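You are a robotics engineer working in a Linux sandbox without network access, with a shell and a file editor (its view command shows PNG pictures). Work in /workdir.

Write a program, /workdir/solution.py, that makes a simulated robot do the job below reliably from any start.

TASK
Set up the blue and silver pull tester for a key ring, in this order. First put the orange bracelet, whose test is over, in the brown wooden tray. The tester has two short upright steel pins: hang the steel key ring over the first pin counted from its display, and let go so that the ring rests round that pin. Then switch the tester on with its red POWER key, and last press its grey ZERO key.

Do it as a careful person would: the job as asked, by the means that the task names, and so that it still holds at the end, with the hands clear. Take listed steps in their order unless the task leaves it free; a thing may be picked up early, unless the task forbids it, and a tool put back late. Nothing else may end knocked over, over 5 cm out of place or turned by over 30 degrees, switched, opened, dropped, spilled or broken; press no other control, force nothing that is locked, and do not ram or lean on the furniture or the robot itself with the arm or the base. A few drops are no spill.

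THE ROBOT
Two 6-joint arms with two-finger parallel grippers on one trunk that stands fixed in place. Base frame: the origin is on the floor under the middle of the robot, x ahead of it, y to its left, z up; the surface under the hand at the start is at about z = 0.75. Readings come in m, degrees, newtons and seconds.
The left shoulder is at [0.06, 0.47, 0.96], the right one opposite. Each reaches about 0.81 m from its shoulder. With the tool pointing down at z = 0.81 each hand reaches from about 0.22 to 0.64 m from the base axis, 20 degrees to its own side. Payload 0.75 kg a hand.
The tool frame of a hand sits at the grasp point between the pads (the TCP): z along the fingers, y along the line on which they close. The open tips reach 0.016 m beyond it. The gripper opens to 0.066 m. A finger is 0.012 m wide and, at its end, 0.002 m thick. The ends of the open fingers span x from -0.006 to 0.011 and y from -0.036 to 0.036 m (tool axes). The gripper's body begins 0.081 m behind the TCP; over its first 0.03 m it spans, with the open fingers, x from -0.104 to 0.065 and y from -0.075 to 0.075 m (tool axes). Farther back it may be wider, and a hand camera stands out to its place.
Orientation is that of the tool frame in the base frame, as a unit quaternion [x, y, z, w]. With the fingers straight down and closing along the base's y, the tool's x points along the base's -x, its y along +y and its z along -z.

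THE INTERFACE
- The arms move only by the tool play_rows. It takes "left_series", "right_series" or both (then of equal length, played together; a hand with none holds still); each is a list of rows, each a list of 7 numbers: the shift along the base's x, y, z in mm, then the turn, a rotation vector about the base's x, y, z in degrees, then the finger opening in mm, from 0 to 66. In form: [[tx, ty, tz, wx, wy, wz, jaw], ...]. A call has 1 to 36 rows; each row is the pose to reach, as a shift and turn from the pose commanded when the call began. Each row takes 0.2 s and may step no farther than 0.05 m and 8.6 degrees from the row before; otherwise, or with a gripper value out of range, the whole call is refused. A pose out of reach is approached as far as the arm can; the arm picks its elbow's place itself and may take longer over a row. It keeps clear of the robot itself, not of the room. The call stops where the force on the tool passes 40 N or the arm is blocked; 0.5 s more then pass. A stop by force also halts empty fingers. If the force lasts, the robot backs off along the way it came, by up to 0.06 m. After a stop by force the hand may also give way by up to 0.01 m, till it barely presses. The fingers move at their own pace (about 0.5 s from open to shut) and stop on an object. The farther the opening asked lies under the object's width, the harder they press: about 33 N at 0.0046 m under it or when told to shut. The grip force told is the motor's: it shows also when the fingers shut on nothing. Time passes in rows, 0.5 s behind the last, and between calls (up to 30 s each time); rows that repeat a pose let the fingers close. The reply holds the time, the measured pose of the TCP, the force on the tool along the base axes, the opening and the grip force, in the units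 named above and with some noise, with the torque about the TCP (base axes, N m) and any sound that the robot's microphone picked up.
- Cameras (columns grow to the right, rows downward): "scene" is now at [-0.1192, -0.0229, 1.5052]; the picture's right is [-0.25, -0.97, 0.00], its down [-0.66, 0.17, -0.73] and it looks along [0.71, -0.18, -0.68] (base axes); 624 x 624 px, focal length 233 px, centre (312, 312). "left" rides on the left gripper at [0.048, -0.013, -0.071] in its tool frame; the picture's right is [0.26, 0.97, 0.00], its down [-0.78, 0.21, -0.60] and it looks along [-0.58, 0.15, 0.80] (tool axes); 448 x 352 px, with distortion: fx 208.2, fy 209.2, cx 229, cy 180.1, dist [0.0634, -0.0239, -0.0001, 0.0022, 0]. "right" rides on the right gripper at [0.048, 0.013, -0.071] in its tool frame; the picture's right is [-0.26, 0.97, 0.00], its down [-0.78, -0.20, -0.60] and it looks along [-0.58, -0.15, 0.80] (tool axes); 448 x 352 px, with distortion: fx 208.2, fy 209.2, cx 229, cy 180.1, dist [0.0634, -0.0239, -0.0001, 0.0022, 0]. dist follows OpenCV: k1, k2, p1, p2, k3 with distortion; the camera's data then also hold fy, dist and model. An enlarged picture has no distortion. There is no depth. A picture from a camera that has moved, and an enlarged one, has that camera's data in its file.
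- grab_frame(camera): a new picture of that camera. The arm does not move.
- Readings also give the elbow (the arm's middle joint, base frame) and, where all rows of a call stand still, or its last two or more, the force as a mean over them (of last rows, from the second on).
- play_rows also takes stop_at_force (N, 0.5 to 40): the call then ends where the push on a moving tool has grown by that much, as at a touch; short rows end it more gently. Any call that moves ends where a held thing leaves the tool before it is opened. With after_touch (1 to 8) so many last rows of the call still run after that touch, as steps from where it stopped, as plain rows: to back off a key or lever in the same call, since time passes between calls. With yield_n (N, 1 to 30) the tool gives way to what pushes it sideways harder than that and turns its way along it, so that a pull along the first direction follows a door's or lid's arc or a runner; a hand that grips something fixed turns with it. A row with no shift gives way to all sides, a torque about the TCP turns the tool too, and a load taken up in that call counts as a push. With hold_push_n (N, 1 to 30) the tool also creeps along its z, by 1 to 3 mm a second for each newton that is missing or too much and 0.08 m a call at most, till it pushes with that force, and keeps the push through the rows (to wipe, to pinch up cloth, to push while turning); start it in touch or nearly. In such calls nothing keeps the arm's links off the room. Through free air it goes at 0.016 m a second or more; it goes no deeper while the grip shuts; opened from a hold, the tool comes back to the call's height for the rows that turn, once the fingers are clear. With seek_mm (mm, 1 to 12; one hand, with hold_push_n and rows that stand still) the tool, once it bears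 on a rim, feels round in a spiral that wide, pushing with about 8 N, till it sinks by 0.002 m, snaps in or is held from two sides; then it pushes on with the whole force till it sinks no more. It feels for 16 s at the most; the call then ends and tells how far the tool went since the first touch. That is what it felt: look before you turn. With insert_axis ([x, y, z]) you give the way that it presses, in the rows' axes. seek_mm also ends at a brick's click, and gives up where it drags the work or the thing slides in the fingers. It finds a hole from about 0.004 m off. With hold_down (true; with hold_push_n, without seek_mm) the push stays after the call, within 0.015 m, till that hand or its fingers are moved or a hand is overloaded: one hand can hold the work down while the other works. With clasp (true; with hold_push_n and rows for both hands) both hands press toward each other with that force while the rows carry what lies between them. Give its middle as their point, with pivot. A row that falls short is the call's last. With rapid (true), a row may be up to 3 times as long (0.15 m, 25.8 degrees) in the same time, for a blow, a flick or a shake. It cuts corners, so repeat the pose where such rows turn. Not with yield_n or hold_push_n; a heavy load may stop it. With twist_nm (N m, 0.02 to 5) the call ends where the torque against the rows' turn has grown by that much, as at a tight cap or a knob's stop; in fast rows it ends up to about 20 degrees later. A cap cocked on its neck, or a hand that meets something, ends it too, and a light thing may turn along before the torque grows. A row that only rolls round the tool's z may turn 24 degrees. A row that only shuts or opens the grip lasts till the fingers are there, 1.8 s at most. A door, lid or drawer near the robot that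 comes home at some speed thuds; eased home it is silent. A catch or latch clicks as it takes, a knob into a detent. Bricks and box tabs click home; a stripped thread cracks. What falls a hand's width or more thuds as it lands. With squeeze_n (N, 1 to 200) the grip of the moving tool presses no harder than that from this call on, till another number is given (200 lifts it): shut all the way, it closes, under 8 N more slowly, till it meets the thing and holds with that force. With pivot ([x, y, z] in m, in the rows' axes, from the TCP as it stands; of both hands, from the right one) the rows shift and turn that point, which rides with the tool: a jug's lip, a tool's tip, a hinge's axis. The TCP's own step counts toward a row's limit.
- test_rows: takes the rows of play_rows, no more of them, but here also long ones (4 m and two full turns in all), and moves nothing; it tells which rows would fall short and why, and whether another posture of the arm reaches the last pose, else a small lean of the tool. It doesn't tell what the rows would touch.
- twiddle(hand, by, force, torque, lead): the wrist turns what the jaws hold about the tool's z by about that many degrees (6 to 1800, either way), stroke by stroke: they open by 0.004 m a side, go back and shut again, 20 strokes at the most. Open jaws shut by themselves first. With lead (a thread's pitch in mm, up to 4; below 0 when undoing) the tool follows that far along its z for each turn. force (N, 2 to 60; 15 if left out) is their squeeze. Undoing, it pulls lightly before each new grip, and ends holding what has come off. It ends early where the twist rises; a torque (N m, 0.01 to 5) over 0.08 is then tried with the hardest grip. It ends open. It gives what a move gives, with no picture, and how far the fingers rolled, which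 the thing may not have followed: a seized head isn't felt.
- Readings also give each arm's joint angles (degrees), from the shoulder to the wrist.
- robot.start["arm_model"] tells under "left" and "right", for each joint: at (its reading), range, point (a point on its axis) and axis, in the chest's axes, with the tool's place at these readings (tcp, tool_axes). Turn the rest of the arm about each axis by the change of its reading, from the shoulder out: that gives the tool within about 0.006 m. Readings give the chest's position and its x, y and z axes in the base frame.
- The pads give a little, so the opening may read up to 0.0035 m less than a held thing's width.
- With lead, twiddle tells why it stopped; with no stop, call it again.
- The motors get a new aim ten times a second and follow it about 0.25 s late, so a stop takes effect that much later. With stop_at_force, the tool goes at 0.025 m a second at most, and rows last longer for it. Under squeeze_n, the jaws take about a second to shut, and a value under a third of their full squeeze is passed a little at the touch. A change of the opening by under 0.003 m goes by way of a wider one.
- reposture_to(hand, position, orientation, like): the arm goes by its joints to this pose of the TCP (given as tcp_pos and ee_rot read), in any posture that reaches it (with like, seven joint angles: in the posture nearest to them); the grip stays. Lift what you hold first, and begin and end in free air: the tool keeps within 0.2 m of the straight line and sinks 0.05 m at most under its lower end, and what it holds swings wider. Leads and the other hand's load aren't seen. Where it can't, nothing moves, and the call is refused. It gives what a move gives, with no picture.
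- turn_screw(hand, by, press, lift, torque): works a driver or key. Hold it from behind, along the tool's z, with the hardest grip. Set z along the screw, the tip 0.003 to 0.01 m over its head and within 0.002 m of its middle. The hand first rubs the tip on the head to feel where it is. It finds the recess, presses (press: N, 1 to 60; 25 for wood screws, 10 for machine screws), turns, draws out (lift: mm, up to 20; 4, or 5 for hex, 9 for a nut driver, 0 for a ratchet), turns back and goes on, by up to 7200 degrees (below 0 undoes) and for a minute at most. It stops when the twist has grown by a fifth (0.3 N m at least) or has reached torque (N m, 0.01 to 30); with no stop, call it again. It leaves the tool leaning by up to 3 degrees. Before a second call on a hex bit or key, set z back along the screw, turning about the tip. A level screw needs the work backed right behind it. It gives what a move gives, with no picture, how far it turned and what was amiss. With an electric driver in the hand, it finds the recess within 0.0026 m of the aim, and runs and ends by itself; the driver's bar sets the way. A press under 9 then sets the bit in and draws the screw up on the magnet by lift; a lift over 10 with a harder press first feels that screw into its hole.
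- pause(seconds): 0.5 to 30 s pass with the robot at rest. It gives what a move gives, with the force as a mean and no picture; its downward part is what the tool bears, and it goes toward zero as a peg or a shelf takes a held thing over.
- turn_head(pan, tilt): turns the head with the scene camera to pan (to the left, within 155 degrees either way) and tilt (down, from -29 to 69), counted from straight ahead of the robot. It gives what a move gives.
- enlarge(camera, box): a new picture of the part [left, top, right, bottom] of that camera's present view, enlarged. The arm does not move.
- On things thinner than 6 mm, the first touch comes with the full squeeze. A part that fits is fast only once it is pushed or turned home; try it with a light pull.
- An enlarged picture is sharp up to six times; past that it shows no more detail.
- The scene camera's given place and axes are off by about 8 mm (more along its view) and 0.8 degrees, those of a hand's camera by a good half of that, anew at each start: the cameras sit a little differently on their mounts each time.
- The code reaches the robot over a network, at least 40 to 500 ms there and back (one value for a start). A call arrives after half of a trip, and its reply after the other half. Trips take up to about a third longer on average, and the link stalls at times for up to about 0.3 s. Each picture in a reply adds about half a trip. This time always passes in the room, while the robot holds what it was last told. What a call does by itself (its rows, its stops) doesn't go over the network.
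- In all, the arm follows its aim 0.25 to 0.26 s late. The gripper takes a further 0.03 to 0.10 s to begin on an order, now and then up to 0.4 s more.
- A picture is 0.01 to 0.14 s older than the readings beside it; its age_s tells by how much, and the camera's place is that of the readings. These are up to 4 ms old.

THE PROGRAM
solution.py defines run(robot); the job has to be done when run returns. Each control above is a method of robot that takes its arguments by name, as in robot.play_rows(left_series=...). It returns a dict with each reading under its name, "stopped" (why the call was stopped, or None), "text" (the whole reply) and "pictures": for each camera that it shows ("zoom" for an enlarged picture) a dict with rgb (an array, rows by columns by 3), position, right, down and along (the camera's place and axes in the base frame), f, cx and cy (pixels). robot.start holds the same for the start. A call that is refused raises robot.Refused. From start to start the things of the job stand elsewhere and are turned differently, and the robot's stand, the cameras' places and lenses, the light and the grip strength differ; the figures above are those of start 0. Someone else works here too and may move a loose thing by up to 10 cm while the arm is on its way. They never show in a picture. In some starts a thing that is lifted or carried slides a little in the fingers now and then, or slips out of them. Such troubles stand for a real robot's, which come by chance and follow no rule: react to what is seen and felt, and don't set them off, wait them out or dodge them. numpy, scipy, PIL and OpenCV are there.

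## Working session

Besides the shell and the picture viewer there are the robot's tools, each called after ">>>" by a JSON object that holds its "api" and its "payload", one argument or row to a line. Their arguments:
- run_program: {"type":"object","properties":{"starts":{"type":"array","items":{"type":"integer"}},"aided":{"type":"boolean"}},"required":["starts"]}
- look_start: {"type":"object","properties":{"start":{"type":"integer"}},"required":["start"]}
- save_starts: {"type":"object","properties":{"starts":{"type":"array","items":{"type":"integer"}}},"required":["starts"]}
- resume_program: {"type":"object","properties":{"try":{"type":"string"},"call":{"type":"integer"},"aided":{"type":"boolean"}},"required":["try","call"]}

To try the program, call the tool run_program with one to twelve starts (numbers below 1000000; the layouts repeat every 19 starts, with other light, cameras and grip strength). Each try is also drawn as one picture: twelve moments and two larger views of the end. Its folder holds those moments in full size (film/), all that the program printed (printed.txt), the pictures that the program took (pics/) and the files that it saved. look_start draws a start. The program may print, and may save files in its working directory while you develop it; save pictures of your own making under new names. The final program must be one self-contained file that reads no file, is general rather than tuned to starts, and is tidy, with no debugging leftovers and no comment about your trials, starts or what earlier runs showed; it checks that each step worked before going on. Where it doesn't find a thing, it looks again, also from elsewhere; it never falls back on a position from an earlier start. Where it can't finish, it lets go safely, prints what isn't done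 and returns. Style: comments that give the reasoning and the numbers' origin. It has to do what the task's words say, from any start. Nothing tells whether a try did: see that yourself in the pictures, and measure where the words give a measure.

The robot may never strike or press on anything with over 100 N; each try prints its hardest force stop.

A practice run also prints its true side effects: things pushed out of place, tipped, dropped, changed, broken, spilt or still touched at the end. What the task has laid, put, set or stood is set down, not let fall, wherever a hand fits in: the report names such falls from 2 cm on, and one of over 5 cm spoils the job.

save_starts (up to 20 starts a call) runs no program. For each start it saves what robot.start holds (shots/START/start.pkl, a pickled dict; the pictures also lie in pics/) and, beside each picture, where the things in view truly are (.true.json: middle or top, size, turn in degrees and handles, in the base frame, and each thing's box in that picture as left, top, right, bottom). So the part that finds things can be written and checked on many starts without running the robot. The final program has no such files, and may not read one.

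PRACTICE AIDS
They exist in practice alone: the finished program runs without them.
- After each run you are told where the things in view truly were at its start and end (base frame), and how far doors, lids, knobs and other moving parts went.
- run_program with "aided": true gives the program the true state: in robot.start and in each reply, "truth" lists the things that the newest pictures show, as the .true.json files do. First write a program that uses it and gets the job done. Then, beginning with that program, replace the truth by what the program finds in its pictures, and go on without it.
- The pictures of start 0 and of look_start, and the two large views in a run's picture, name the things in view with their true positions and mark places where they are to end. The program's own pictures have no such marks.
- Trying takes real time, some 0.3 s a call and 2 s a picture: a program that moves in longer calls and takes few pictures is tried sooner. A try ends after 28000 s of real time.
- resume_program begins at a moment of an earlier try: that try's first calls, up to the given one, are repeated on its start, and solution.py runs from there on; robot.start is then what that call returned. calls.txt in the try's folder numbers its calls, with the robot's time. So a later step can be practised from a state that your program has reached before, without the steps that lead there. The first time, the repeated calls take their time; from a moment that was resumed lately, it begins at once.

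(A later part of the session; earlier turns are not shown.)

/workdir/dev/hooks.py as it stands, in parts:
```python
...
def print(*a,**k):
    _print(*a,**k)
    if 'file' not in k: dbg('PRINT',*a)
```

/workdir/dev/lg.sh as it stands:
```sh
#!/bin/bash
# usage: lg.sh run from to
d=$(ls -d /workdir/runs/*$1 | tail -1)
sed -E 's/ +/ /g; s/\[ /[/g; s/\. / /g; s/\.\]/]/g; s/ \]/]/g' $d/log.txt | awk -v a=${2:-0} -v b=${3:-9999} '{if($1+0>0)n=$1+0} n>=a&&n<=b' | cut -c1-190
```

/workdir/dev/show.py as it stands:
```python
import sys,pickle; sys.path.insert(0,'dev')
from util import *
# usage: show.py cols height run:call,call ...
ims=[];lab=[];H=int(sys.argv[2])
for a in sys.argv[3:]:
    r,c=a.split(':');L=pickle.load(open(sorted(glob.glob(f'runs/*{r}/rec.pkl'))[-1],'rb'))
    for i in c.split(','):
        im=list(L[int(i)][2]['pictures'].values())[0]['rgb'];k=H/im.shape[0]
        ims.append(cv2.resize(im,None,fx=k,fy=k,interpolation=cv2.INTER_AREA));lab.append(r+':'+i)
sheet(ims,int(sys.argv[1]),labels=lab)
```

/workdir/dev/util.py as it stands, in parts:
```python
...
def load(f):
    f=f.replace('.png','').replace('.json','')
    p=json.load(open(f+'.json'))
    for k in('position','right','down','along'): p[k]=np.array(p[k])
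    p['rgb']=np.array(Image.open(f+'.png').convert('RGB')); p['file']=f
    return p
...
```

```bash
cd /workdir && cat dev/t14.py dev/t15.py dev/exp3.py; ls runs/009_start0 runs/009_start0/film; cat runs/009_start0/calls.txt | head -20; dev/lg.sh 009_start0
```

```text
import pickle,sys,glob
for f in('a_core','b_see','c_arm'): exec(open(f'src/{f}.py').read())
np.set_printoptions(suppress=True,precision=1,linewidth=200)
OUT={}
for d in sorted(glob.glob('runs/010_*')):
    L=pickle.load(open(d+'/rec.pkl','rb'))
    class Rb:
        start=L[0][2]
        def enlarge(**k): return Rb.o
    t=[x for _,_,o in L for x in o.get('truth',[]) if x['name']=='tester pins'][0]
    tester=Pose(np.eye(3),np.array(t['top'])*1000-DESK+[0,13,-18])
    for side in('right','left'):
        a=Arm(Rb,side);R=[];dq=np.zeros(6);Js=[];Es=[]
        for i,(n,k,o) in enumerate(L):
            if side+'_tcp_pos' in o: a.take(o)
            if n=='enlarge' and k['camera']==side:
                Rb.o=o
                if k['box'][0]: a.find_mount();continue
                J=a.chain.forward(a.angles)[1];best=None
                for e in (J@dq,Es[0] if Es else np.zeros(6)):
                  for m in (0,1):
                    a.error=Pose(turn(e[3:]),e[:3]);v=a.look();pose=a.pose
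                    if m: pose=pose.shifted(-TESTER.match(v,tester,np.array([0,-20,20]),150,60,3)[1])
                    cor=lambda n:Pose(turn(n[3:])@pose.axes,pose.at+n[:3])
                    nn,sh=TESTER.fit(v,lambda n:(cor(n)*a.mount,tester),np.repeat([20.,5],3),(12,10,8,6,4,3,2,2))
                    if best is None or sh>best[0]: best=(sh,np.r_[cor(nn).at-a.read.at,turn_between(a.read.axes,cor(nn).axes)])
                if best[0]>.8:
                    W=np.array([1,1,1,4,4,4.]);Js.append(J*W[:,None]);Es.append(best[1]);A=np.vstack(Js);dq=np.linalg.solve(A.T@A+np.eye(6),A.T@(np.array(Es)*W).ravel())
                    R.append((a.angles,best[1],best[0],i))
                if d.endswith('17'): print(side,i,'%.2f'%best[0],a.angles.round().astype(int),best[1])
        OUT[d,side]=(a.chain.__dict__|{'tip':(a.chain.tip.axes,a.chain.tip.at)},R)
        res=np.array([e-a.chain.forward(q)[1]@dq for q,e,_,_ in R]);E=np.array([e for _,e,_,_ in R])
        print(d,side,len(R),'dq',dq,'rms',res.std(0),'const rms',E.std(0))
pickle.dump(OUT,open('dev/err.pkl','wb'))
import pickle,sys,glob
for f in('a_core','b_see','c_arm'): exec(open(f'src/{f}.py').read())
np.set_printoptions(suppress=True,precision=1,linewidth=200)
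D=pickle.load(open('dev/err.pkl','rb'))
SP=np.array([1,1,1.2,2.5,2.5,2.2,8,8,1]);NO=np.array([1.5,1.5,2,.4,.4,.4])
def H(c,q): return np.c_[c.forward(q)[1],np.eye(6)[:,:3]]
def est(c,R):
    A=np.vstack([H(c,q)/NO[:,None] for q,e,_,_ in R]+[np.diag(1/SP)]);b=np.r_[np.ravel([e/NO for _,e,_,_ in R]),np.zeros(9)]
    return np.linalg.lstsq(A,b)[0]
for (d,side),(cd,R) in D.items():
    c=Chain.__new__(Chain);c.__dict__=cd;c.tip=Pose(*cd['tip'])
    q=np.array([35,22,130,75,28,-125.]) if side=='right' else np.array([62,25,105,18,55,-90.])
    full=H(c,q)@est(c,R);far=max(R,key=lambda r:r[0][3])
    print(d[-7:],side,'full',full,'const',R[0][1]-full,'one',H(c,q)@est(c,R[:1])-full,'two',H(c,q)@est(c,[R[0],far])-full)


def run(robot):
    job=Job(robot); job.survey(0); T=job.tester
    for arm,poses in ((job.right,[(h,l,p) for h,p in ((20,(-130,-120,125)),(55,(-110,-200,125)),(85,(-50,-240,125)),(115,(10,-250,125)),(145,(60,-220,125)),(70,(-170,-210,150))) for l in (0,20,38)]),
                      (job.left,[(h,l,p) for h,p in ((45,(-110,0,120)),(5,(-130,60,120)),(-40,(-90,120,120)),(-75,(-50,140,125)),(-105,(-40,150,170)),(-85,(-140,140,160))) for l in (0,18,35)])):
        job.calibrate(arm)
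        for h,l,p in poses:
            g=Pose(hand_axes(h,l),T(p))
            q=np.array([a for _,a,_ in arm.plan([g],25)])
            if q[:,2].min()<50 or q[:,4].min()<15 or np.abs(q[:,[3,5]]).max()>172: continue
            arm.move(g); arm.look()
        arm.park()
runs/009_start0:
calls.txt
film
film.png
log.txt
pics
printed.txt
rec.pkl
solution.py

runs/009_start0/film:
00_0s.png
01_18s.png
02_37s.png
03_49s.png
04_66s.png
05_82s.png
06_99s.png
07_117s.png
08_139s.png
09_147s.png
10_166s.png
11_192s.png
1 4.8 s play_rows
2 9.2 s play_rows
3 10.6 s turn_head
4 10.8 s grab_frame
5 11.1 s enlarge
6 12.0 s enlarge
7 12.5 s enlarge
8 13.0 s enlarge
9 13.4 s enlarge
10 13.7 s enlarge
11 18.0 s play_rows
12 18.2 s enlarge
13 21.1 s play_rows
14 21.3 s enlarge
15 21.9 s test_rows
16 25.8 s play_rows
17 27.4 s play_rows
18 28.6 s play_rows
19 28.8 s enlarge
20 30.2 s play_rows
1 move l [299.9 559.9 300] err [-0.8 -0.2 3.4] [-1.4 0.7 0.1] Fz -7.1 w 66.0 q [-21 -18 107 1 92 -21] 
2 move r [299.9 -560.1 300] err [0.3 0.7 1.6] [1.1 0.6 -0.2] Fz -9.8 w 66.0 q [-21 -18 107 1 92 -21] 
6 fit [-0.8 0.1 -4.6 0.6 0.6 -0.6 12.9 -8.1 0.1] 0.86
6 find_tester [473.5 0.4 0]
8 fit [1.6 2.5 0.1] 0.50
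8 find_tray [664.1 -372.5 0] err [0 -0.2 -4]
9 find bracelet 0.77 [326.7 -323.3 0] err [-0.4 0.5]
10 find bracelet 0.89 [325.2 -323.3 0] err [-1.8 0.5]
11 move r [290 -200 130] err [-1.9 -10.8 -0.8] [-0.2 0.1 0.1] Fz -1.3 w 50.0 q [50 14 105 -2 73 -9] 
12 find_mount True [44.6 12 -81.4]
13 move r [419.5 -45.5 135.1] err [3.3 5.4 -9] [-0.1 0.5 0.1] Fz -3.5 w 66.0 q [49 40 61 4 69 -21] 
14 fit [6.7 -4 2.8 0.9 4.1 0.4] 0.95
14 locate True [0.7 2 2.8] [0.9 4.1 0.4]
15 manages True 85 [292.7 -316.9 11]
16 move r [290.2 -344.8 115] err [3 7.9 13.9] [1.3 -0.4 -0.3] Fz -3.4 w 45.9 q [8 -14 146 42 44 -107] 
17 move r [290.2 -344.8 61.8] err [-2 -0.6 -2.6] [0.2 0.5 -0.2] Fz 6.2 w 45.9 q [7 0 150 57 33 -129] 
18 move r [290.2 -344.8 61.8] err [1.1 0.7 1.3] [0.1 -0.4 0.3] Fz -8.3 w 45.9 q [7 0 150 57 33 -128] 
19 find bracelet 0.74 [312.5 -338.9 0] err [-14.5 -15.1]
20 move r [279.9 -332.4 40] err [-1.3 -0.6 -1.7] [-0.3 0.4 -0.3] Fz 6.3 w 45.9 q [11 5 153 69 28 -138] obj [13.1 -47.5 -29.3] tilt 0
21 move r [279.9 -332.4 33.3] err [0.5 -0.3 0.3] [-0.1 -0.2 -0.3] Fz 6.6 w 45.9 q [11 6 153 73 27 -143] obj [13.5 -45.5 -24.7] tilt 0
22 move r [279.9 -332.4 28.7] err [-0.3 -0.4 -0.3] [0 -0.1 0.3] Fz 5.7 w 45.9 q [11 8 153 76 27 -146] obj [13 -46.4 -19.4] tilt 0
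23 move r [279.9 -332.4 23.4] err [-0 0.6 0.4] [0.4 0.1 0.1] Fz 5.6 w 45.9 q [11 9 153 78 27 -149] obj [11.8 -46.3 -14.8] tilt 0
24 move r [279.9 -332.4 18.8] err [-0.3 -0.1 0.7] [-0.1 -0.1 0.2] Fz 3.9 w 45.9 q [11 10 153 80 26 -151] obj [12.8 -46.4 -10.4] tilt 0
25 move r [279.9 -332.4 16.1] err [-0.5 -0.3 -0.8] [-0.1 0.2 -0.2] Fz 6.3 w 45.9 q [11 11 153 83 26 -153] obj [13 -46.7 -6.2] tilt 0
26 move r [279.9 -332.4 13.5] err [-0.2 -0.1 -0.2] [-0.1 0.3 -0.2] Fz 6.1 w 45.9 q [11 12 153 84 26 -154] obj [12.6 -46.4 -4.3] tilt 0
27 move r [279.9 -332.4 11.8] err [-0.3 0.2 -0.3] [-0.1 -0.2 0.3] Fz 2.8 w 45.9 q [11 12 153 85 26 -157] obj [12.6 -46.4 -2.5] tilt 0
28 move r [279.9 -332.4 10] err [0.1 0.3 0.4] [0 0 -0.1] Fz 6.4 w 45.9 q [11 13 153 86 26 -157] obj [12.5 -46.1 -1.5] tilt 0
28 touch_down -0.5488697317761773 [280 -332.1 10.5]
30 grip (0,) w 7.8 [281.4 -331.7 11] Fz 7.2 obj [0 -46.9 2] tilt 4
34 move r [481.3 -354.7 53] err [1.3 -2.5 -3.6] [-0.5 0.2 0.1] Fz 3.4 w 7.1 q [6 21 121 54 23 -94] obj [-4.9 -37.8 -3.4] tilt 2
36 move r [679.5 -308.4 53] err [-0.5 -1.7 -8.4] [-1.1 0.8 -0.1] Fz 2.6 w 7.1 q [13 48 68 7 32 -19] obj [-10 -37.6 -8.6] tilt 5
38 move r [679.5 -308.4 39.6] err [1.6 0.3 1.5] [0.2 -0.5 -0] Fz 4.9 w 7.1 q [13 49 70 10 30 -21] obj [-10.8 -37.3 -10.1] tilt 4
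39 move r [679.5 -308.4 36.1] err [-0.8 0.5 -0.9] [0.2 0.1 0] Fz 4.4 w 7.1 q [13 49 70 10 30 -22] obj [-10.9 -37.5 -9.2] tilt 5
40 move r [679.5 -308.4 30.2] err [-0.4 -0.2 -0.3] [-0.2 0.3 0.1] Fz 5.1 w 7.1 q [13 50 69 10 30 -21] obj [-11.1 -37.7 -8.9] tilt 5
41 move r [679.5 -308.4 24.9] err [0.6 0.2 1.2] [0.2 -0.5 0.1] Fz 4.9 w 7.1 q [13 50 70 11 28 -22] obj [-11.3 -38.1 -8] tilt 2
42 move r [679.5 -308.4 21.6] err [0.2 1.6 2.8] [-0.1 -0.3 -0.2] Fz 6.1 w 6.8 q [13 50 70 10 28 -21] obj [-11.7 -38.3 -4.4] tilt 5
43 move r [679.5 -308.4 20.7] err [0.7 2 3.2] [0.3 -0.2 0.2] Fz 7.8 w 6.8 q [13 50 69 11 28 -22] obj [-12.5 -37.3 -2.8] tilt 8
44 move r [679.5 -308.4 20.3] err [0.9 1.4 2.6] [-0 -0.4 0.3] Fz 9.6 w 6.5 q [13 51 70 10 28 -22] obj [-11.7 -38.2 -2.9] tilt 8
45 move r [679.5 -308.4 19.8] err [0.7 1.6 2.5] [0.1 -0.5 0.2] Fz 9.8 w 6.5 q [13 51 70 11 28 -22] obj [-11.6 -38.4 -2.2] tilt 9
46 move r [679.5 -308.4 19.3] err [0.6 1.5 2.7] [0.2 -0.1 0.4] Fz 8.8 w 6.5 q [13 51 69 11 28 -23] obj [-11.7 -38.3 -1] tilt 10
47 move r [679.5 -308.4 19.2] err [0.6 1.3 2.3] [0 0 -0.4] Fz 12.9 w 6.5 q [13 51 69 10 28 -21] obj [-11.2 -38.2 -1.5] tilt 9
47 touch_down 6.50112927193285 [680.1 -307.1 21.5]
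48 grip (28,) w 27.5 [680 -306.7 21.9] Fz -0.3 obj [-11.3 -40.8 -7.9] tilt 0
49 move r [680 -306.7 60] err [-3.3 -9.4 -20.7] [0.2 -0.5 0.3] Fz -9.2 w 27.5 q [12 48 72 11 28 -23] obj [-4.3 -33.8 -25.3] tilt 0
50 move r [676.7 -316.2 115] err [0.4 0.1 -2.4] [-0.1 0.4 0] Fz -8.3 w 27.5 q [12 41 69 9 38 -20] 
51 move r [299.9 -560.1 300] err [-2.7 -0.7 19.9] [-0.2 -1.5 0] Fz -9.3 w 27.5 q [-22 -23 109 1 89 -22] 
52 find bracelet 0.92 [688.2 -348 4] err [0.1 0.3]
55 find ring 0.89 [364.5 21 0] err [-1 0.7]
56 find ring 0.98 [365 20.5 0] err [-0.5 0.2]
57 move l [290 200 130] err [-1.1 10.3 -0.7] [0.2 -0.1 -0] Fz -0.6 w 50.0 q [50 15 105 -2 73 -9] 
58 find_mount True [48.2 -9.4 -86.9]
59 move l [446.4 135.1 110.5] err [1.1 -5.1 -6] [-0 0.5 -0] Fz 1.6 w 66.0 q [40 32 81 4 58 -19] 
60 fit [2.3 3.3 2.9 -1 3.6 0.8] 0.96
60 locate True [-0.7 12.3 2.9] [-1 3.6 0.8]
61 manages True -70 [365.3 19.6 3.5]
62 move l [360 34.4 115] err [4.9 -2.2 -5.8] [0.5 0.3 0.1] Fz -3.3 w 45.9 q [55 29 89 5 40 -20] 
63 move l [360 34.4 39.9] err [-0.9 1 7] [-0.7 -0.5 -0.2] Fz 6.7 w 45.9 q [55 34 94 6 28 -22] obj [16.4 0.8 -44.9] tilt 0
64 move l [360 34.4 39.9] err [-0.9 0.9 -2.4] [0.1 -0 -0.1] Fz 3.5 w 45.9 q [55 35 94 6 28 -22] obj [16.3 1 -35.6] tilt 0
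65 find ring 0.73 [362.5 16.5 0] err [-3 -3.8]
66 move l [362.8 15.6 16.6] err [-0.2 -1.6 -0] [0.1 -0 -0.1] Fz 4.6 w 45.9 q [56 41 88 5 28 -20] obj [-4.9 4.9 -14.6] tilt 0
67 move l [362.8 15.6 11.6] err [0 0.1 0.2] [0 -0.2 0.1] Fz 4.9 w 45.9 q [56 41 88 5 27 -19] obj [-3.4 4.1 -9.8] tilt 0
68 move l [362.8 15.6 8.5] err [0.7 -0.2 -0] [-0.2 0.3 0.1] Fz 3.7 w 45.9 q [56 41 88 6 27 -21] obj [-4 3.5 -6.5] tilt 0
69 move l [362.8 15.6 6.5] err [0.2 0.4 -0.3] [-0.1 -0.2 0] Fz 4.5 w 45.9 q [56 42 89 5 26 -20] obj [-3.2 3.8 -4.2] tilt 0
70 move l [362.8 15.6 4.7] err [-1.2 0.8 0.1] [0.2 0.2 -0.1] Fz 4.2 w 45.9 q [56 42 88 6 27 -20] obj [-2.4 5 -2.8] tilt 0
71 move l [362.8 15.6 3.3] err [0.1 -0.8 1.9] [-0 -0.3 -0.4] Fz 11.3 w 46.2 q [56 42 88 6 26 -20] obj [-4.3 4.3 -3.2] tilt 0
71 touch_down 1.6747889520227588 [363 14.7 5.2]
73 grip (0,) w 27.5 [362.3 13.4 4.9] Fz 7.4 obj [-4.8 4.1 -2.9] tilt 1
76 move l [368.5 5.3 40] err [0.3 -0.9 6.9] [-0.3 -0.4 0.3] Fz 3.5 w 27.5 q [56 39 85 4 33 -18] obj [-4.5 4.6 -2.9] tilt 1
77 find ring 0.44 [370.3 7.9 43.4] err [-1.2 -2.4]
78 move l [435.5 15.4 64] err [0 -1.4 -2] [-0.5 0.2 0.1] Fz 2.1 w 27.5 q [49 43 73 9 41 -27] obj [-4.7 2.7 -2] tilt 1
79 fit [2.4 0.4 -0.8 0.6 -0.3 0] 0.82
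79 locate True [1.7 12.7 2] [-0.4 3.3 0.9]
80 move l [472.1 -1.1 61] err [-1.2 0.2 -1.3] [0.1 0.1 0.3] Fz 2.1 w 27.5 q [48 50 59 9 47 -28] obj [-4.5 0.2 -0.7] tilt 1
82 move l [472.1 -1.1 54.7] err [1.5 -0.4 0.5] [0 -0.1 -0.3] Fz 2.1 w 27.5 q [48 51 58 9 47 -29] obj [-4 0.4 -1.2] tilt 1
83 move l [472.1 -1.1 50.2] err [-0.5 -0.3 0.1] [-0.2 -0 -0.2] Fz 3.4 w 27.5 q [48 51 59 9 46 -29] obj [-3.9 0.3 -1.3] tilt 1
84 move l [472.1 -1.1 45.3] err [0.1 -0.3 -0.2] [0.2 -0.1 -0] Fz 4.5 w 27.5 q [48 52 59 9 46 -29] obj [-3.7 0.8 -1.1] tilt 1
85 move l [472.1 -1.1 40.1] err [0 0.6 1] [-0 0.1 -0] Fz 5.7 w 27.5 q [48 52 60 9 45 -29] obj [-4.2 -0.1 -1.1] tilt 1
86 move l [472.1 -1.1 36.1] err [0.1 -0.6 0.1] [-0.1 -0 -0] Fz 4.3 w 27.5 q [48 53 59 9 45 -29] obj [-4.4 -0.1 -0.2] tilt 1
87 move l [472.1 -1.1 31.2] err [-1.1 0.8 -1] [-0.1 0 0.1] Fz 4.4 w 27.5 q [48 53 60 9 44 -29] obj [-4 -0 -1.2] tilt 1
88 move l [472.1 -1.1 26.7] err [-0.7 0.3 -0.7] [0.2 0.2 0] Fz 3.2 w 27.5 q [48 54 60 9 44 -29] obj [-4.3 0.7 -1] tilt 0
89 move l [472.1 -1.1 24.2] err [0.7 -0.7 1.1] [-0.1 -0.2 0.2] Fz 5.1 w 27.5 q [48 54 60 9 44 -29] obj [-4.4 0.3 -0.3] tilt 1
90 move l [472.1 -1.1 23.8] err [0.7 0.2 -0.3] [-0 -0.1 -0] Fz 6.1 w 27.5 q [48 54 60 9 43 -29] obj [-4.5 0.4 -1.5] tilt 1
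91 move l [472.1 -1.1 22] err [-0.5 0.6 -1.2] [0.1 0 0] Fz 4.9 w 27.5 q [48 54 60 9 43 -29] obj [-4.9 0.8 -0.8] tilt 0
92 move l [472.1 -1.1 19.3] err [1.3 -1.1 1.6] [-0 -0.1 -0] Fz 4.5 w 27.5 q [48 54 59 9 43 -29] obj [-4.6 0.9 -0.9] tilt 1
93 move l [472.1 -1.1 19.4] err [1 -1.6 1.5] [-0.3 -0 0.1] Fz -0.3 w 27.5 q [48 54 59 10 43 -29] obj [-4.3 0 -0.9] tilt 1
94 move l [472.1 -1.1 19.4] err [0.9 -1.5 1.5] [-0.3 -0.1 0.1] Fz -2.5 w 27.5 q [48 54 60 10 43 -30] obj [-3.9 1 -0.9] tilt 1
95 move l [472.1 -1.1 19.4] err [-0.7 0.7 1.5] [-0 -0.2 -0.1] Fz -1.3 w 27.5 q [48 54 60 9 43 -30] obj [-3.9 0.6 -0.9] tilt 0
96 move l [472.1 -1.1 19.4] err [-1.2 1.2 1.4] [0.2 0.2 -0.2] Fz 8.0 w 27.5 q [48 54 60 10 43 -30] obj [-4.2 1.2 -0.8] tilt 0
96 touch_down -0.6769912684360939 [470.9 0.1 20.8]
98 grip (41,) w 40.5 [472.9 1.1 20.8] Fz 7.8 obj [-3.9 -1.2 -0.8] tilt 0
99 move l [472.9 1.1 70] err [-3.1 1.6 -17.2] [1.3 1.2 -0.1] Fz -8.7 w 40.5 q [47 51 58 9 50 -28] obj [-1.4 1.1 -32.8] tilt 0
100 move l [458.5 35.4 70] err [-2 2 11.9] [-0.7 -0.9 -0.6] Fz -0.6 w 65.6 q [49 53 47 -1 73 -22] 
102 move l [456.5 37.4 115] err [0.2 -1.1 -8.1] [0.5 0.3 -0.3] Fz -8.7 w 65.6 q [49 53 42 -1 78 -23] 
103 move l [299.9 559.9 300] err [-0 -4.5 17.8] [0.4 -1.2 0.2] Fz -9.8 w 65.6 q [-17 -23 109 1 90 -18] 
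107 move l [438 119.9 110] err [1.6 2.2 -7.8] [0.7 0.2 0.2] Fz 1.1 w 65.6 q [45 29 88 -4 47 4] 
108 fit [-1.9 0.7 0.1 0 0.1 0.5] 0.94
108 locate True [-0.1 13.4 2.1] [-0.4 3.4 1.4]
109 move l [449.4 109.4 66] err [-0.7 1.1 0.1] [0 -0.1 -0.1] Fz 3.0 w 0.0 q [45 35 86 -4 43 3] 
110 move l [449.4 109.4 61.1] err [0.5 -0.1 0.4] [-0.1 -0.2 -0.1] Fz 2.9 w 0.0 q [45 35 85 -4 42 3] 
111 move l [449.4 109.4 57.7] err [-0.2 -1 -0.3] [-0.1 -0.1 -0.1] Fz 2.5 w 0.0 q [45 36 85 -4 42 3] 
112 move l [449.4 109.4 55.2] err [-0.1 -0.4 0.9] [0.1 0.1 0.1] Fz 4.1 w 0.0 q [45 36 85 -4 42 3] 
 SOUND 113 click
113 move l [449.4 109.4 54.5] err [-1.2 0.7 -1.8] [0.1 0.1 0.1] Fz 5.6 w 0.0 q [45 36 86 -4 41 3] 
114 move l [449.4 109.4 51.2] err [0.1 -0 1.5] [-0.1 -0.1 0.1] Fz 3.7 w 0.0 q [45 36 86 -4 41 3] 
115 move l [449.4 109.4 51.2] err [1.2 -1 0.8] [0.1 -0 -0.2] Fz 3.5 w 0.0 q [45 37 85 -4 41 3] 
116 move l [449.4 109.4 50.5] err [1.3 -1.4 1.3] [-0.3 -0.1 -0] Fz -0.3 w 0.0 q [45 37 85 -4 41 3] 
117 move l [449.4 109.4 50.3] err [-0.2 0.2 2] [-0.2 -0 -0.1] Fz -1.4 w 0.0 q [45 36 86 -4 41 3] 
118 move l [449.4 109.4 50.8] err [-0.1 0.2 1.3] [-0 -0.2 -0] Fz 6.8 w 0.0 q [45 36 86 -4 41 3] 
118 touch_down 0.1117066576525545 [449.3 109.6 52.1]
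120 move l [449.4 109.4 82] err [-2.5 2 -10] [0.9 1.1 0.4] Fz -8.6 w 0.0 q [45 35 84 -4 46 3] 
121 move l [438 119.9 110] err [1.2 -1.4 1.7] [-0.2 -0.2 -0.2] Fz -4.8 w 65.6 q [45 28 87 -4 47 2] 
122 fit [0.1 0.2 -0.1 0.1 0.1 -0] 0.94
122 locate True [-0.1 13.6 2] [-0.3 3.5 1.4]
123 move l [299.9 559.9 300] err [-1.1 -2.9 12.8] [-0.2 -1 0.3] Fz -9.8 w 65.6 q [-18 -23 110 1 89 -19] 
127 move l [438.5 88.4 110] err [1.6 4.9 -9] [0.8 0.3 -0.1] Fz -0.5 w 65.6 q [47 33 81 -4 50 2] 
128 fit [0.3 -0.1 -0.3 -0.2 0.1 0] 0.95
128 locate True [0.3 13.5 1.7] [-0.5 3.6 1.4]
129 move l [449.4 77.4 66] err [-0.7 -0.7 -0.7] [-0 -0 -0.1] Fz 2.4 w 0.0 q [47 39 78 -4 46 3] 
130 move l [449.4 77.4 60.3] err [0.5 -0.7 1] [-0.5 -0.2 0.1] Fz 4.3 w 0.0 q [47 39 78 -4 45 3] 
131 move l [449.4 77.4 57.6] err [0.5 0.4 1.2] [-0 -0.3 -0.1] Fz 2.8 w 0.0 q [47 40 78 -4 45 3] 
132 move l [449.4 77.4 56.1] err [-0.8 -0.9 -1] [-0.1 -0.1 -0.3] Fz 3.6 w 0.0 q [47 40 78 -4 45 3] 
133 move l [449.4 77.4 53.6] err [-0.1 0.3 -0] [0.2 0.2 0.4] Fz 3.1 w 0.0 q [47 40 78 -4 45 3] 
134 move l [449.4 77.4 52.1] err [0.8 0.4 0.2] [0 -0.2 -0.1] Fz 5.3 w 0.0 q [47 40 78 -4 45 3] 
 SOUND 135 click
135 move l [449.4 77.4 50.8] err [0.4 0.5 0.7] [-0.2 -0.1 -0.1] Fz 6.9 w 0.0 q [47 40 78 -4 44 3] 
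136 move l [449.4 77.4 50] err [0.3 0.6 1.5] [0 0.1 -0] Fz 3.8 w 0.0 q [47 40 78 -4 45 3] 
137 move l [449.4 77.4 50] err [0.8 0 1.1] [-0.2 -0.1 -0.1] Fz 11.3 w 0.0 q [47 40 78 -4 44 3] 
137 touch_down -0.8855190355715834 [450.2 77.4 51.1]
139 move l [449.4 77.4 82] err [-2.9 -0.5 -9.5] [0.6 0.6 0.1] Fz -8.9 w 0.0 q [48 39 77 -4 49 3] 
140 move l [438.5 88.4 110] err [1.3 -2 1.1] [-0.1 0.1 0.1] Fz -4.3 w 66.0 q [47 33 80 -4 51 2] 
141 fit [-0.1 0.3 -0.3 0.2 0.1 -0.1] 0.96
141 locate True [0.2 13.8 1.5] [-0.3 3.7 1.3]
142 move l [299.9 559.9 300] err [-1.3 -2.5 13.7] [-0.2 -0.8 0.2] Fz -10.1 w 66.0 q [-18 -23 109 1 89 -19] 
cpu 3.675900665
```

View /workdir/start0/pics/000_scene.png

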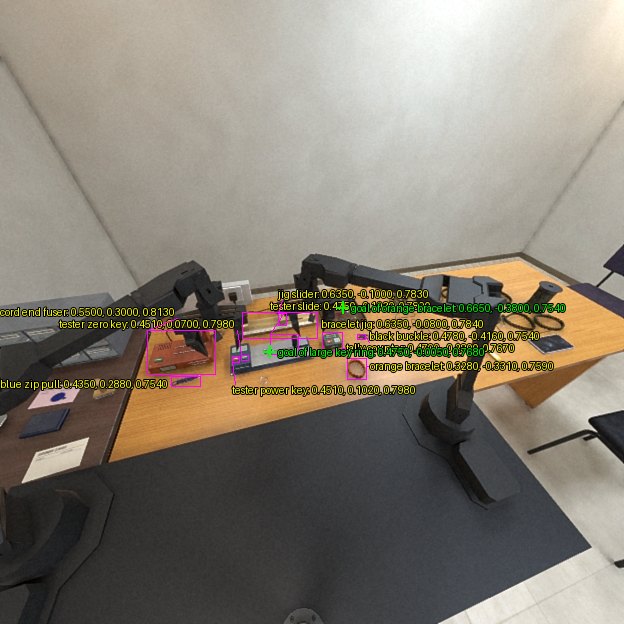

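```bash
cd /workdir && python3 dev/show.py 3 448 009_start0:5,6,52,104,124,143 && python3 - <<'E'
import pickle
L=pickle.load(open('runs/009_start0/rec.pkl','rb'))
print({k:(v if k not in('pictures','truth','text') else '...') for k,v in L[113][2].items()})
print(L[113][2]['text'])
for t in L[5][2]['truth']: print({k:v for k,v in t.items() if k!='box'})
E
```

```text
{'stopped': None, 'text': '...', 'time_s': 150.8, 'left_tcp_pos': [0.4475, 0.0965, 0.8172], 'left_ee_rot': [0.374, 0.915, -0.035, 0.146], 'left_force': [4.6, -5.2, 5.6], 'left_wrist_torque': [0.25, 0.23, 0.03], 'left_gripper_width': 0.0, 'left_grasp_force': 24.8, 'left_joint angles': [44.9, 36.2, 0.0, 85.8, -4.1, 41.0, 3.2], 'left_elbow': [0.2191, 0.3109, 1.1671], 'right_tcp_pos': [0.298, -0.5636, 1.0892], 'right_ee_rot': [0.004, 0.998, -0.013, 0.056], 'right_force': [0.8, -0.2, -0.2], 'right_wrist_torque': [0.02, 0.02, 0.0], 'right_gripper_width': 0.0275, 'right_grasp_force': 0.1, 'right_joint angles': [-22.2, -23.6, 0.0, 108.1, 1.0, 89.0, -21.8], 'right_elbow': [-0.0011, -0.4449, 1.259], "left joints allow a turn about the tool's z of": [170.0, -170.0], 'chest position': [-0.0001, -0.0001, 0.96], 'chest axes': [[1.0, 0.0, 0.0], [0.0, 1.0, 0.0], [0.0, 0.0, 1.0]], 'head pan, tilt': [0.1, 52.0], 'heard': 'click', 'truth': '...', 'pictures': '...'}
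time_s: 150.8
left_tcp_pos: [0.4475, 0.0965, 0.8172]
left_ee_rot: [0.374, 0.915, -0.035, 0.146]
left_force: [4.6, -5.2, 5.6]
left_wrist_torque: [0.25, 0.23, 0.03]
left_gripper_width: 0.0
left_grasp_force: 24.8
left_joint angles: [44.9, 36.2, 0.0, 85.8, -4.1, 41.0, 3.2]
left_elbow: [0.2191, 0.3109, 1.1671]
right_tcp_pos: [0.298, -0.5636, 1.0892]
right_ee_rot: [0.004, 0.998, -0.013, 0.056]
right_force: [0.8, -0.2, -0.2]
right_wrist_torque: [0.02, 0.02, 0.0]
right_gripper_width: 0.0275
right_grasp_force: 0.1
right_joint angles: [-22.2, -23.6, 0.0, 108.1, 1.0, 89.0, -21.8]
right_elbow: [-0.0011, -0.4449, 1.259]
left joints allow a turn about the tool's z of: [170.0, -170.0]
chest position: [-0.0001, -0.0001, 0.96]
chest axes: [[1.0, 0.0, 0.0], [0.0, 1.0, 0.0], [0.0, 0.0, 1.0]]
head pan, tilt: [0.1, 52.0]
heard: click
{'name': 'orange bracelet', 'centre': [0.328, -0.331, 0.759], 'size': [0.091, 0.075, 0.022], 'yaw': -5.0, 'tilt': 0, 'foot_top_z': [0.748, 0.77]}
{'name': 'wooden tray', 'top': [0.665, -0.38, 0.754], 'size': [0.18, 0.2], 'yaw': -90.0}
{'name': 'large key ring', 'centre': [0.367, 0.013, 0.752], 'size': [0.033, 0.033, 0.004], 'yaw': 179.0, 'tilt': 0, 'foot_top_z': [0.75, 0.754]}
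{'name': 'tester pins', 'top': [0.475, -0.02, 0.768], 'size': [0.1, 0.09], 'yaw': -90.0}
{'name': 'tester power key', 'centre': [0.451, 0.102, 0.798], 'handles': [[0.451, 0.102, 0.8]], 'moves': 'slides', 'axis': [0.0, 0.0, -1.0], 'now': -0.0, 'shut_open': [0.0, 0.002]}
{'name': 'tester zero key', 'centre': [0.451, 0.07, 0.798], 'handles': [[0.451, 0.07, 0.8]], 'moves': 'slides', 'axis': [0.0, 0.0, -1.0], 'now': -0.0, 'shut_open': [0.0, 0.002]}
{'name': 'rubber stamp', 'centre': [0.45, 0.54, 0.789], 'size': [0.062, 0.032, 0.078], 'yaw': -80.0, 'tilt': 0, 'foot_top_z': [0.75, 0.828], 'handles': [[0.45, 0.54, 0.811]]}
{'name': 'order card', 'centre': [0.26, 0.6, 0.75], 'size': [0.127, 0.076, 0.0], 'yaw': -86.0, 'tilt': 0, 'foot_top_z': [0.75, 0.75]}
{'name': 'ink pad', 'centre': [0.38, 0.68, 0.757], 'size': [0.1, 0.07, 0.015], 'yaw': -90.0, 'tilt': 0, 'foot_top_z': [0.75, 0.765]}
{'name': 'red bead', 'centre': [0.631, 0.619, 0.897], 'size': [0.014, 0.014, 0.012], 'yaw': -90.0, 'tilt': 0, 'foot_top_z': [0.891, 0.903]}
{'name': 'red bead', 'centre': [0.635, 0.597, 0.897], 'size': [0.014, 0.014, 0.012], 'yaw': -90.0, 'tilt': 0, 'foot_top_z': [0.891, 0.903]}
{'name': 'black buckle tongue', 'centre': [0.472, -0.432, 0.754], 'size': [0.024, 0.009, 0.032], 'yaw': -20.0, 'tilt': 90, 'foot_top_z': [0.75, 0.759]}
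{'name': 'black buckle', 'centre': [0.478, -0.416, 0.754], 'size': [0.024, 0.009, 0.03], 'yaw': -20.0, 'tilt': 90, 'foot_top_z': [0.75, 0.759]}
{'name': 'length of olive paracord', 'centre': [0.428, -0.743, 0.752], 'corners': [[0.437, -0.761, 0.752], [0.458, -0.726, 0.754], [0.409, -0.734, 0.752], [0.41, -0.759, 0.752]], 'top_z': 0.756}
{'name': 'length of olive paracord', 'centre': [0.48, -0.704, 0.752], 'corners': [[0.519, -0.694, 0.752], [0.48, -0.659, 0.752], [0.435, -0.695, 0.752], [0.464, -0.743, 0.752]], 'top_z': 0.756}
{'name': 'blotted order slip', 'centre': [0.485, 0.7, 0.751], 'corners': [[0.526, 0.761, 0.751], [0.45, 0.765, 0.75], [0.444, 0.639, 0.75], [0.52, 0.635, 0.75]], 'top_z': 0.751, 'own_corners': [[0.45, 0.765, 0.75], [0.444, 0.639, 0.75], [0.52, 0.635, 0.75], [0.526, 0.761, 0.751]], 'lies_open': 1.0}
```

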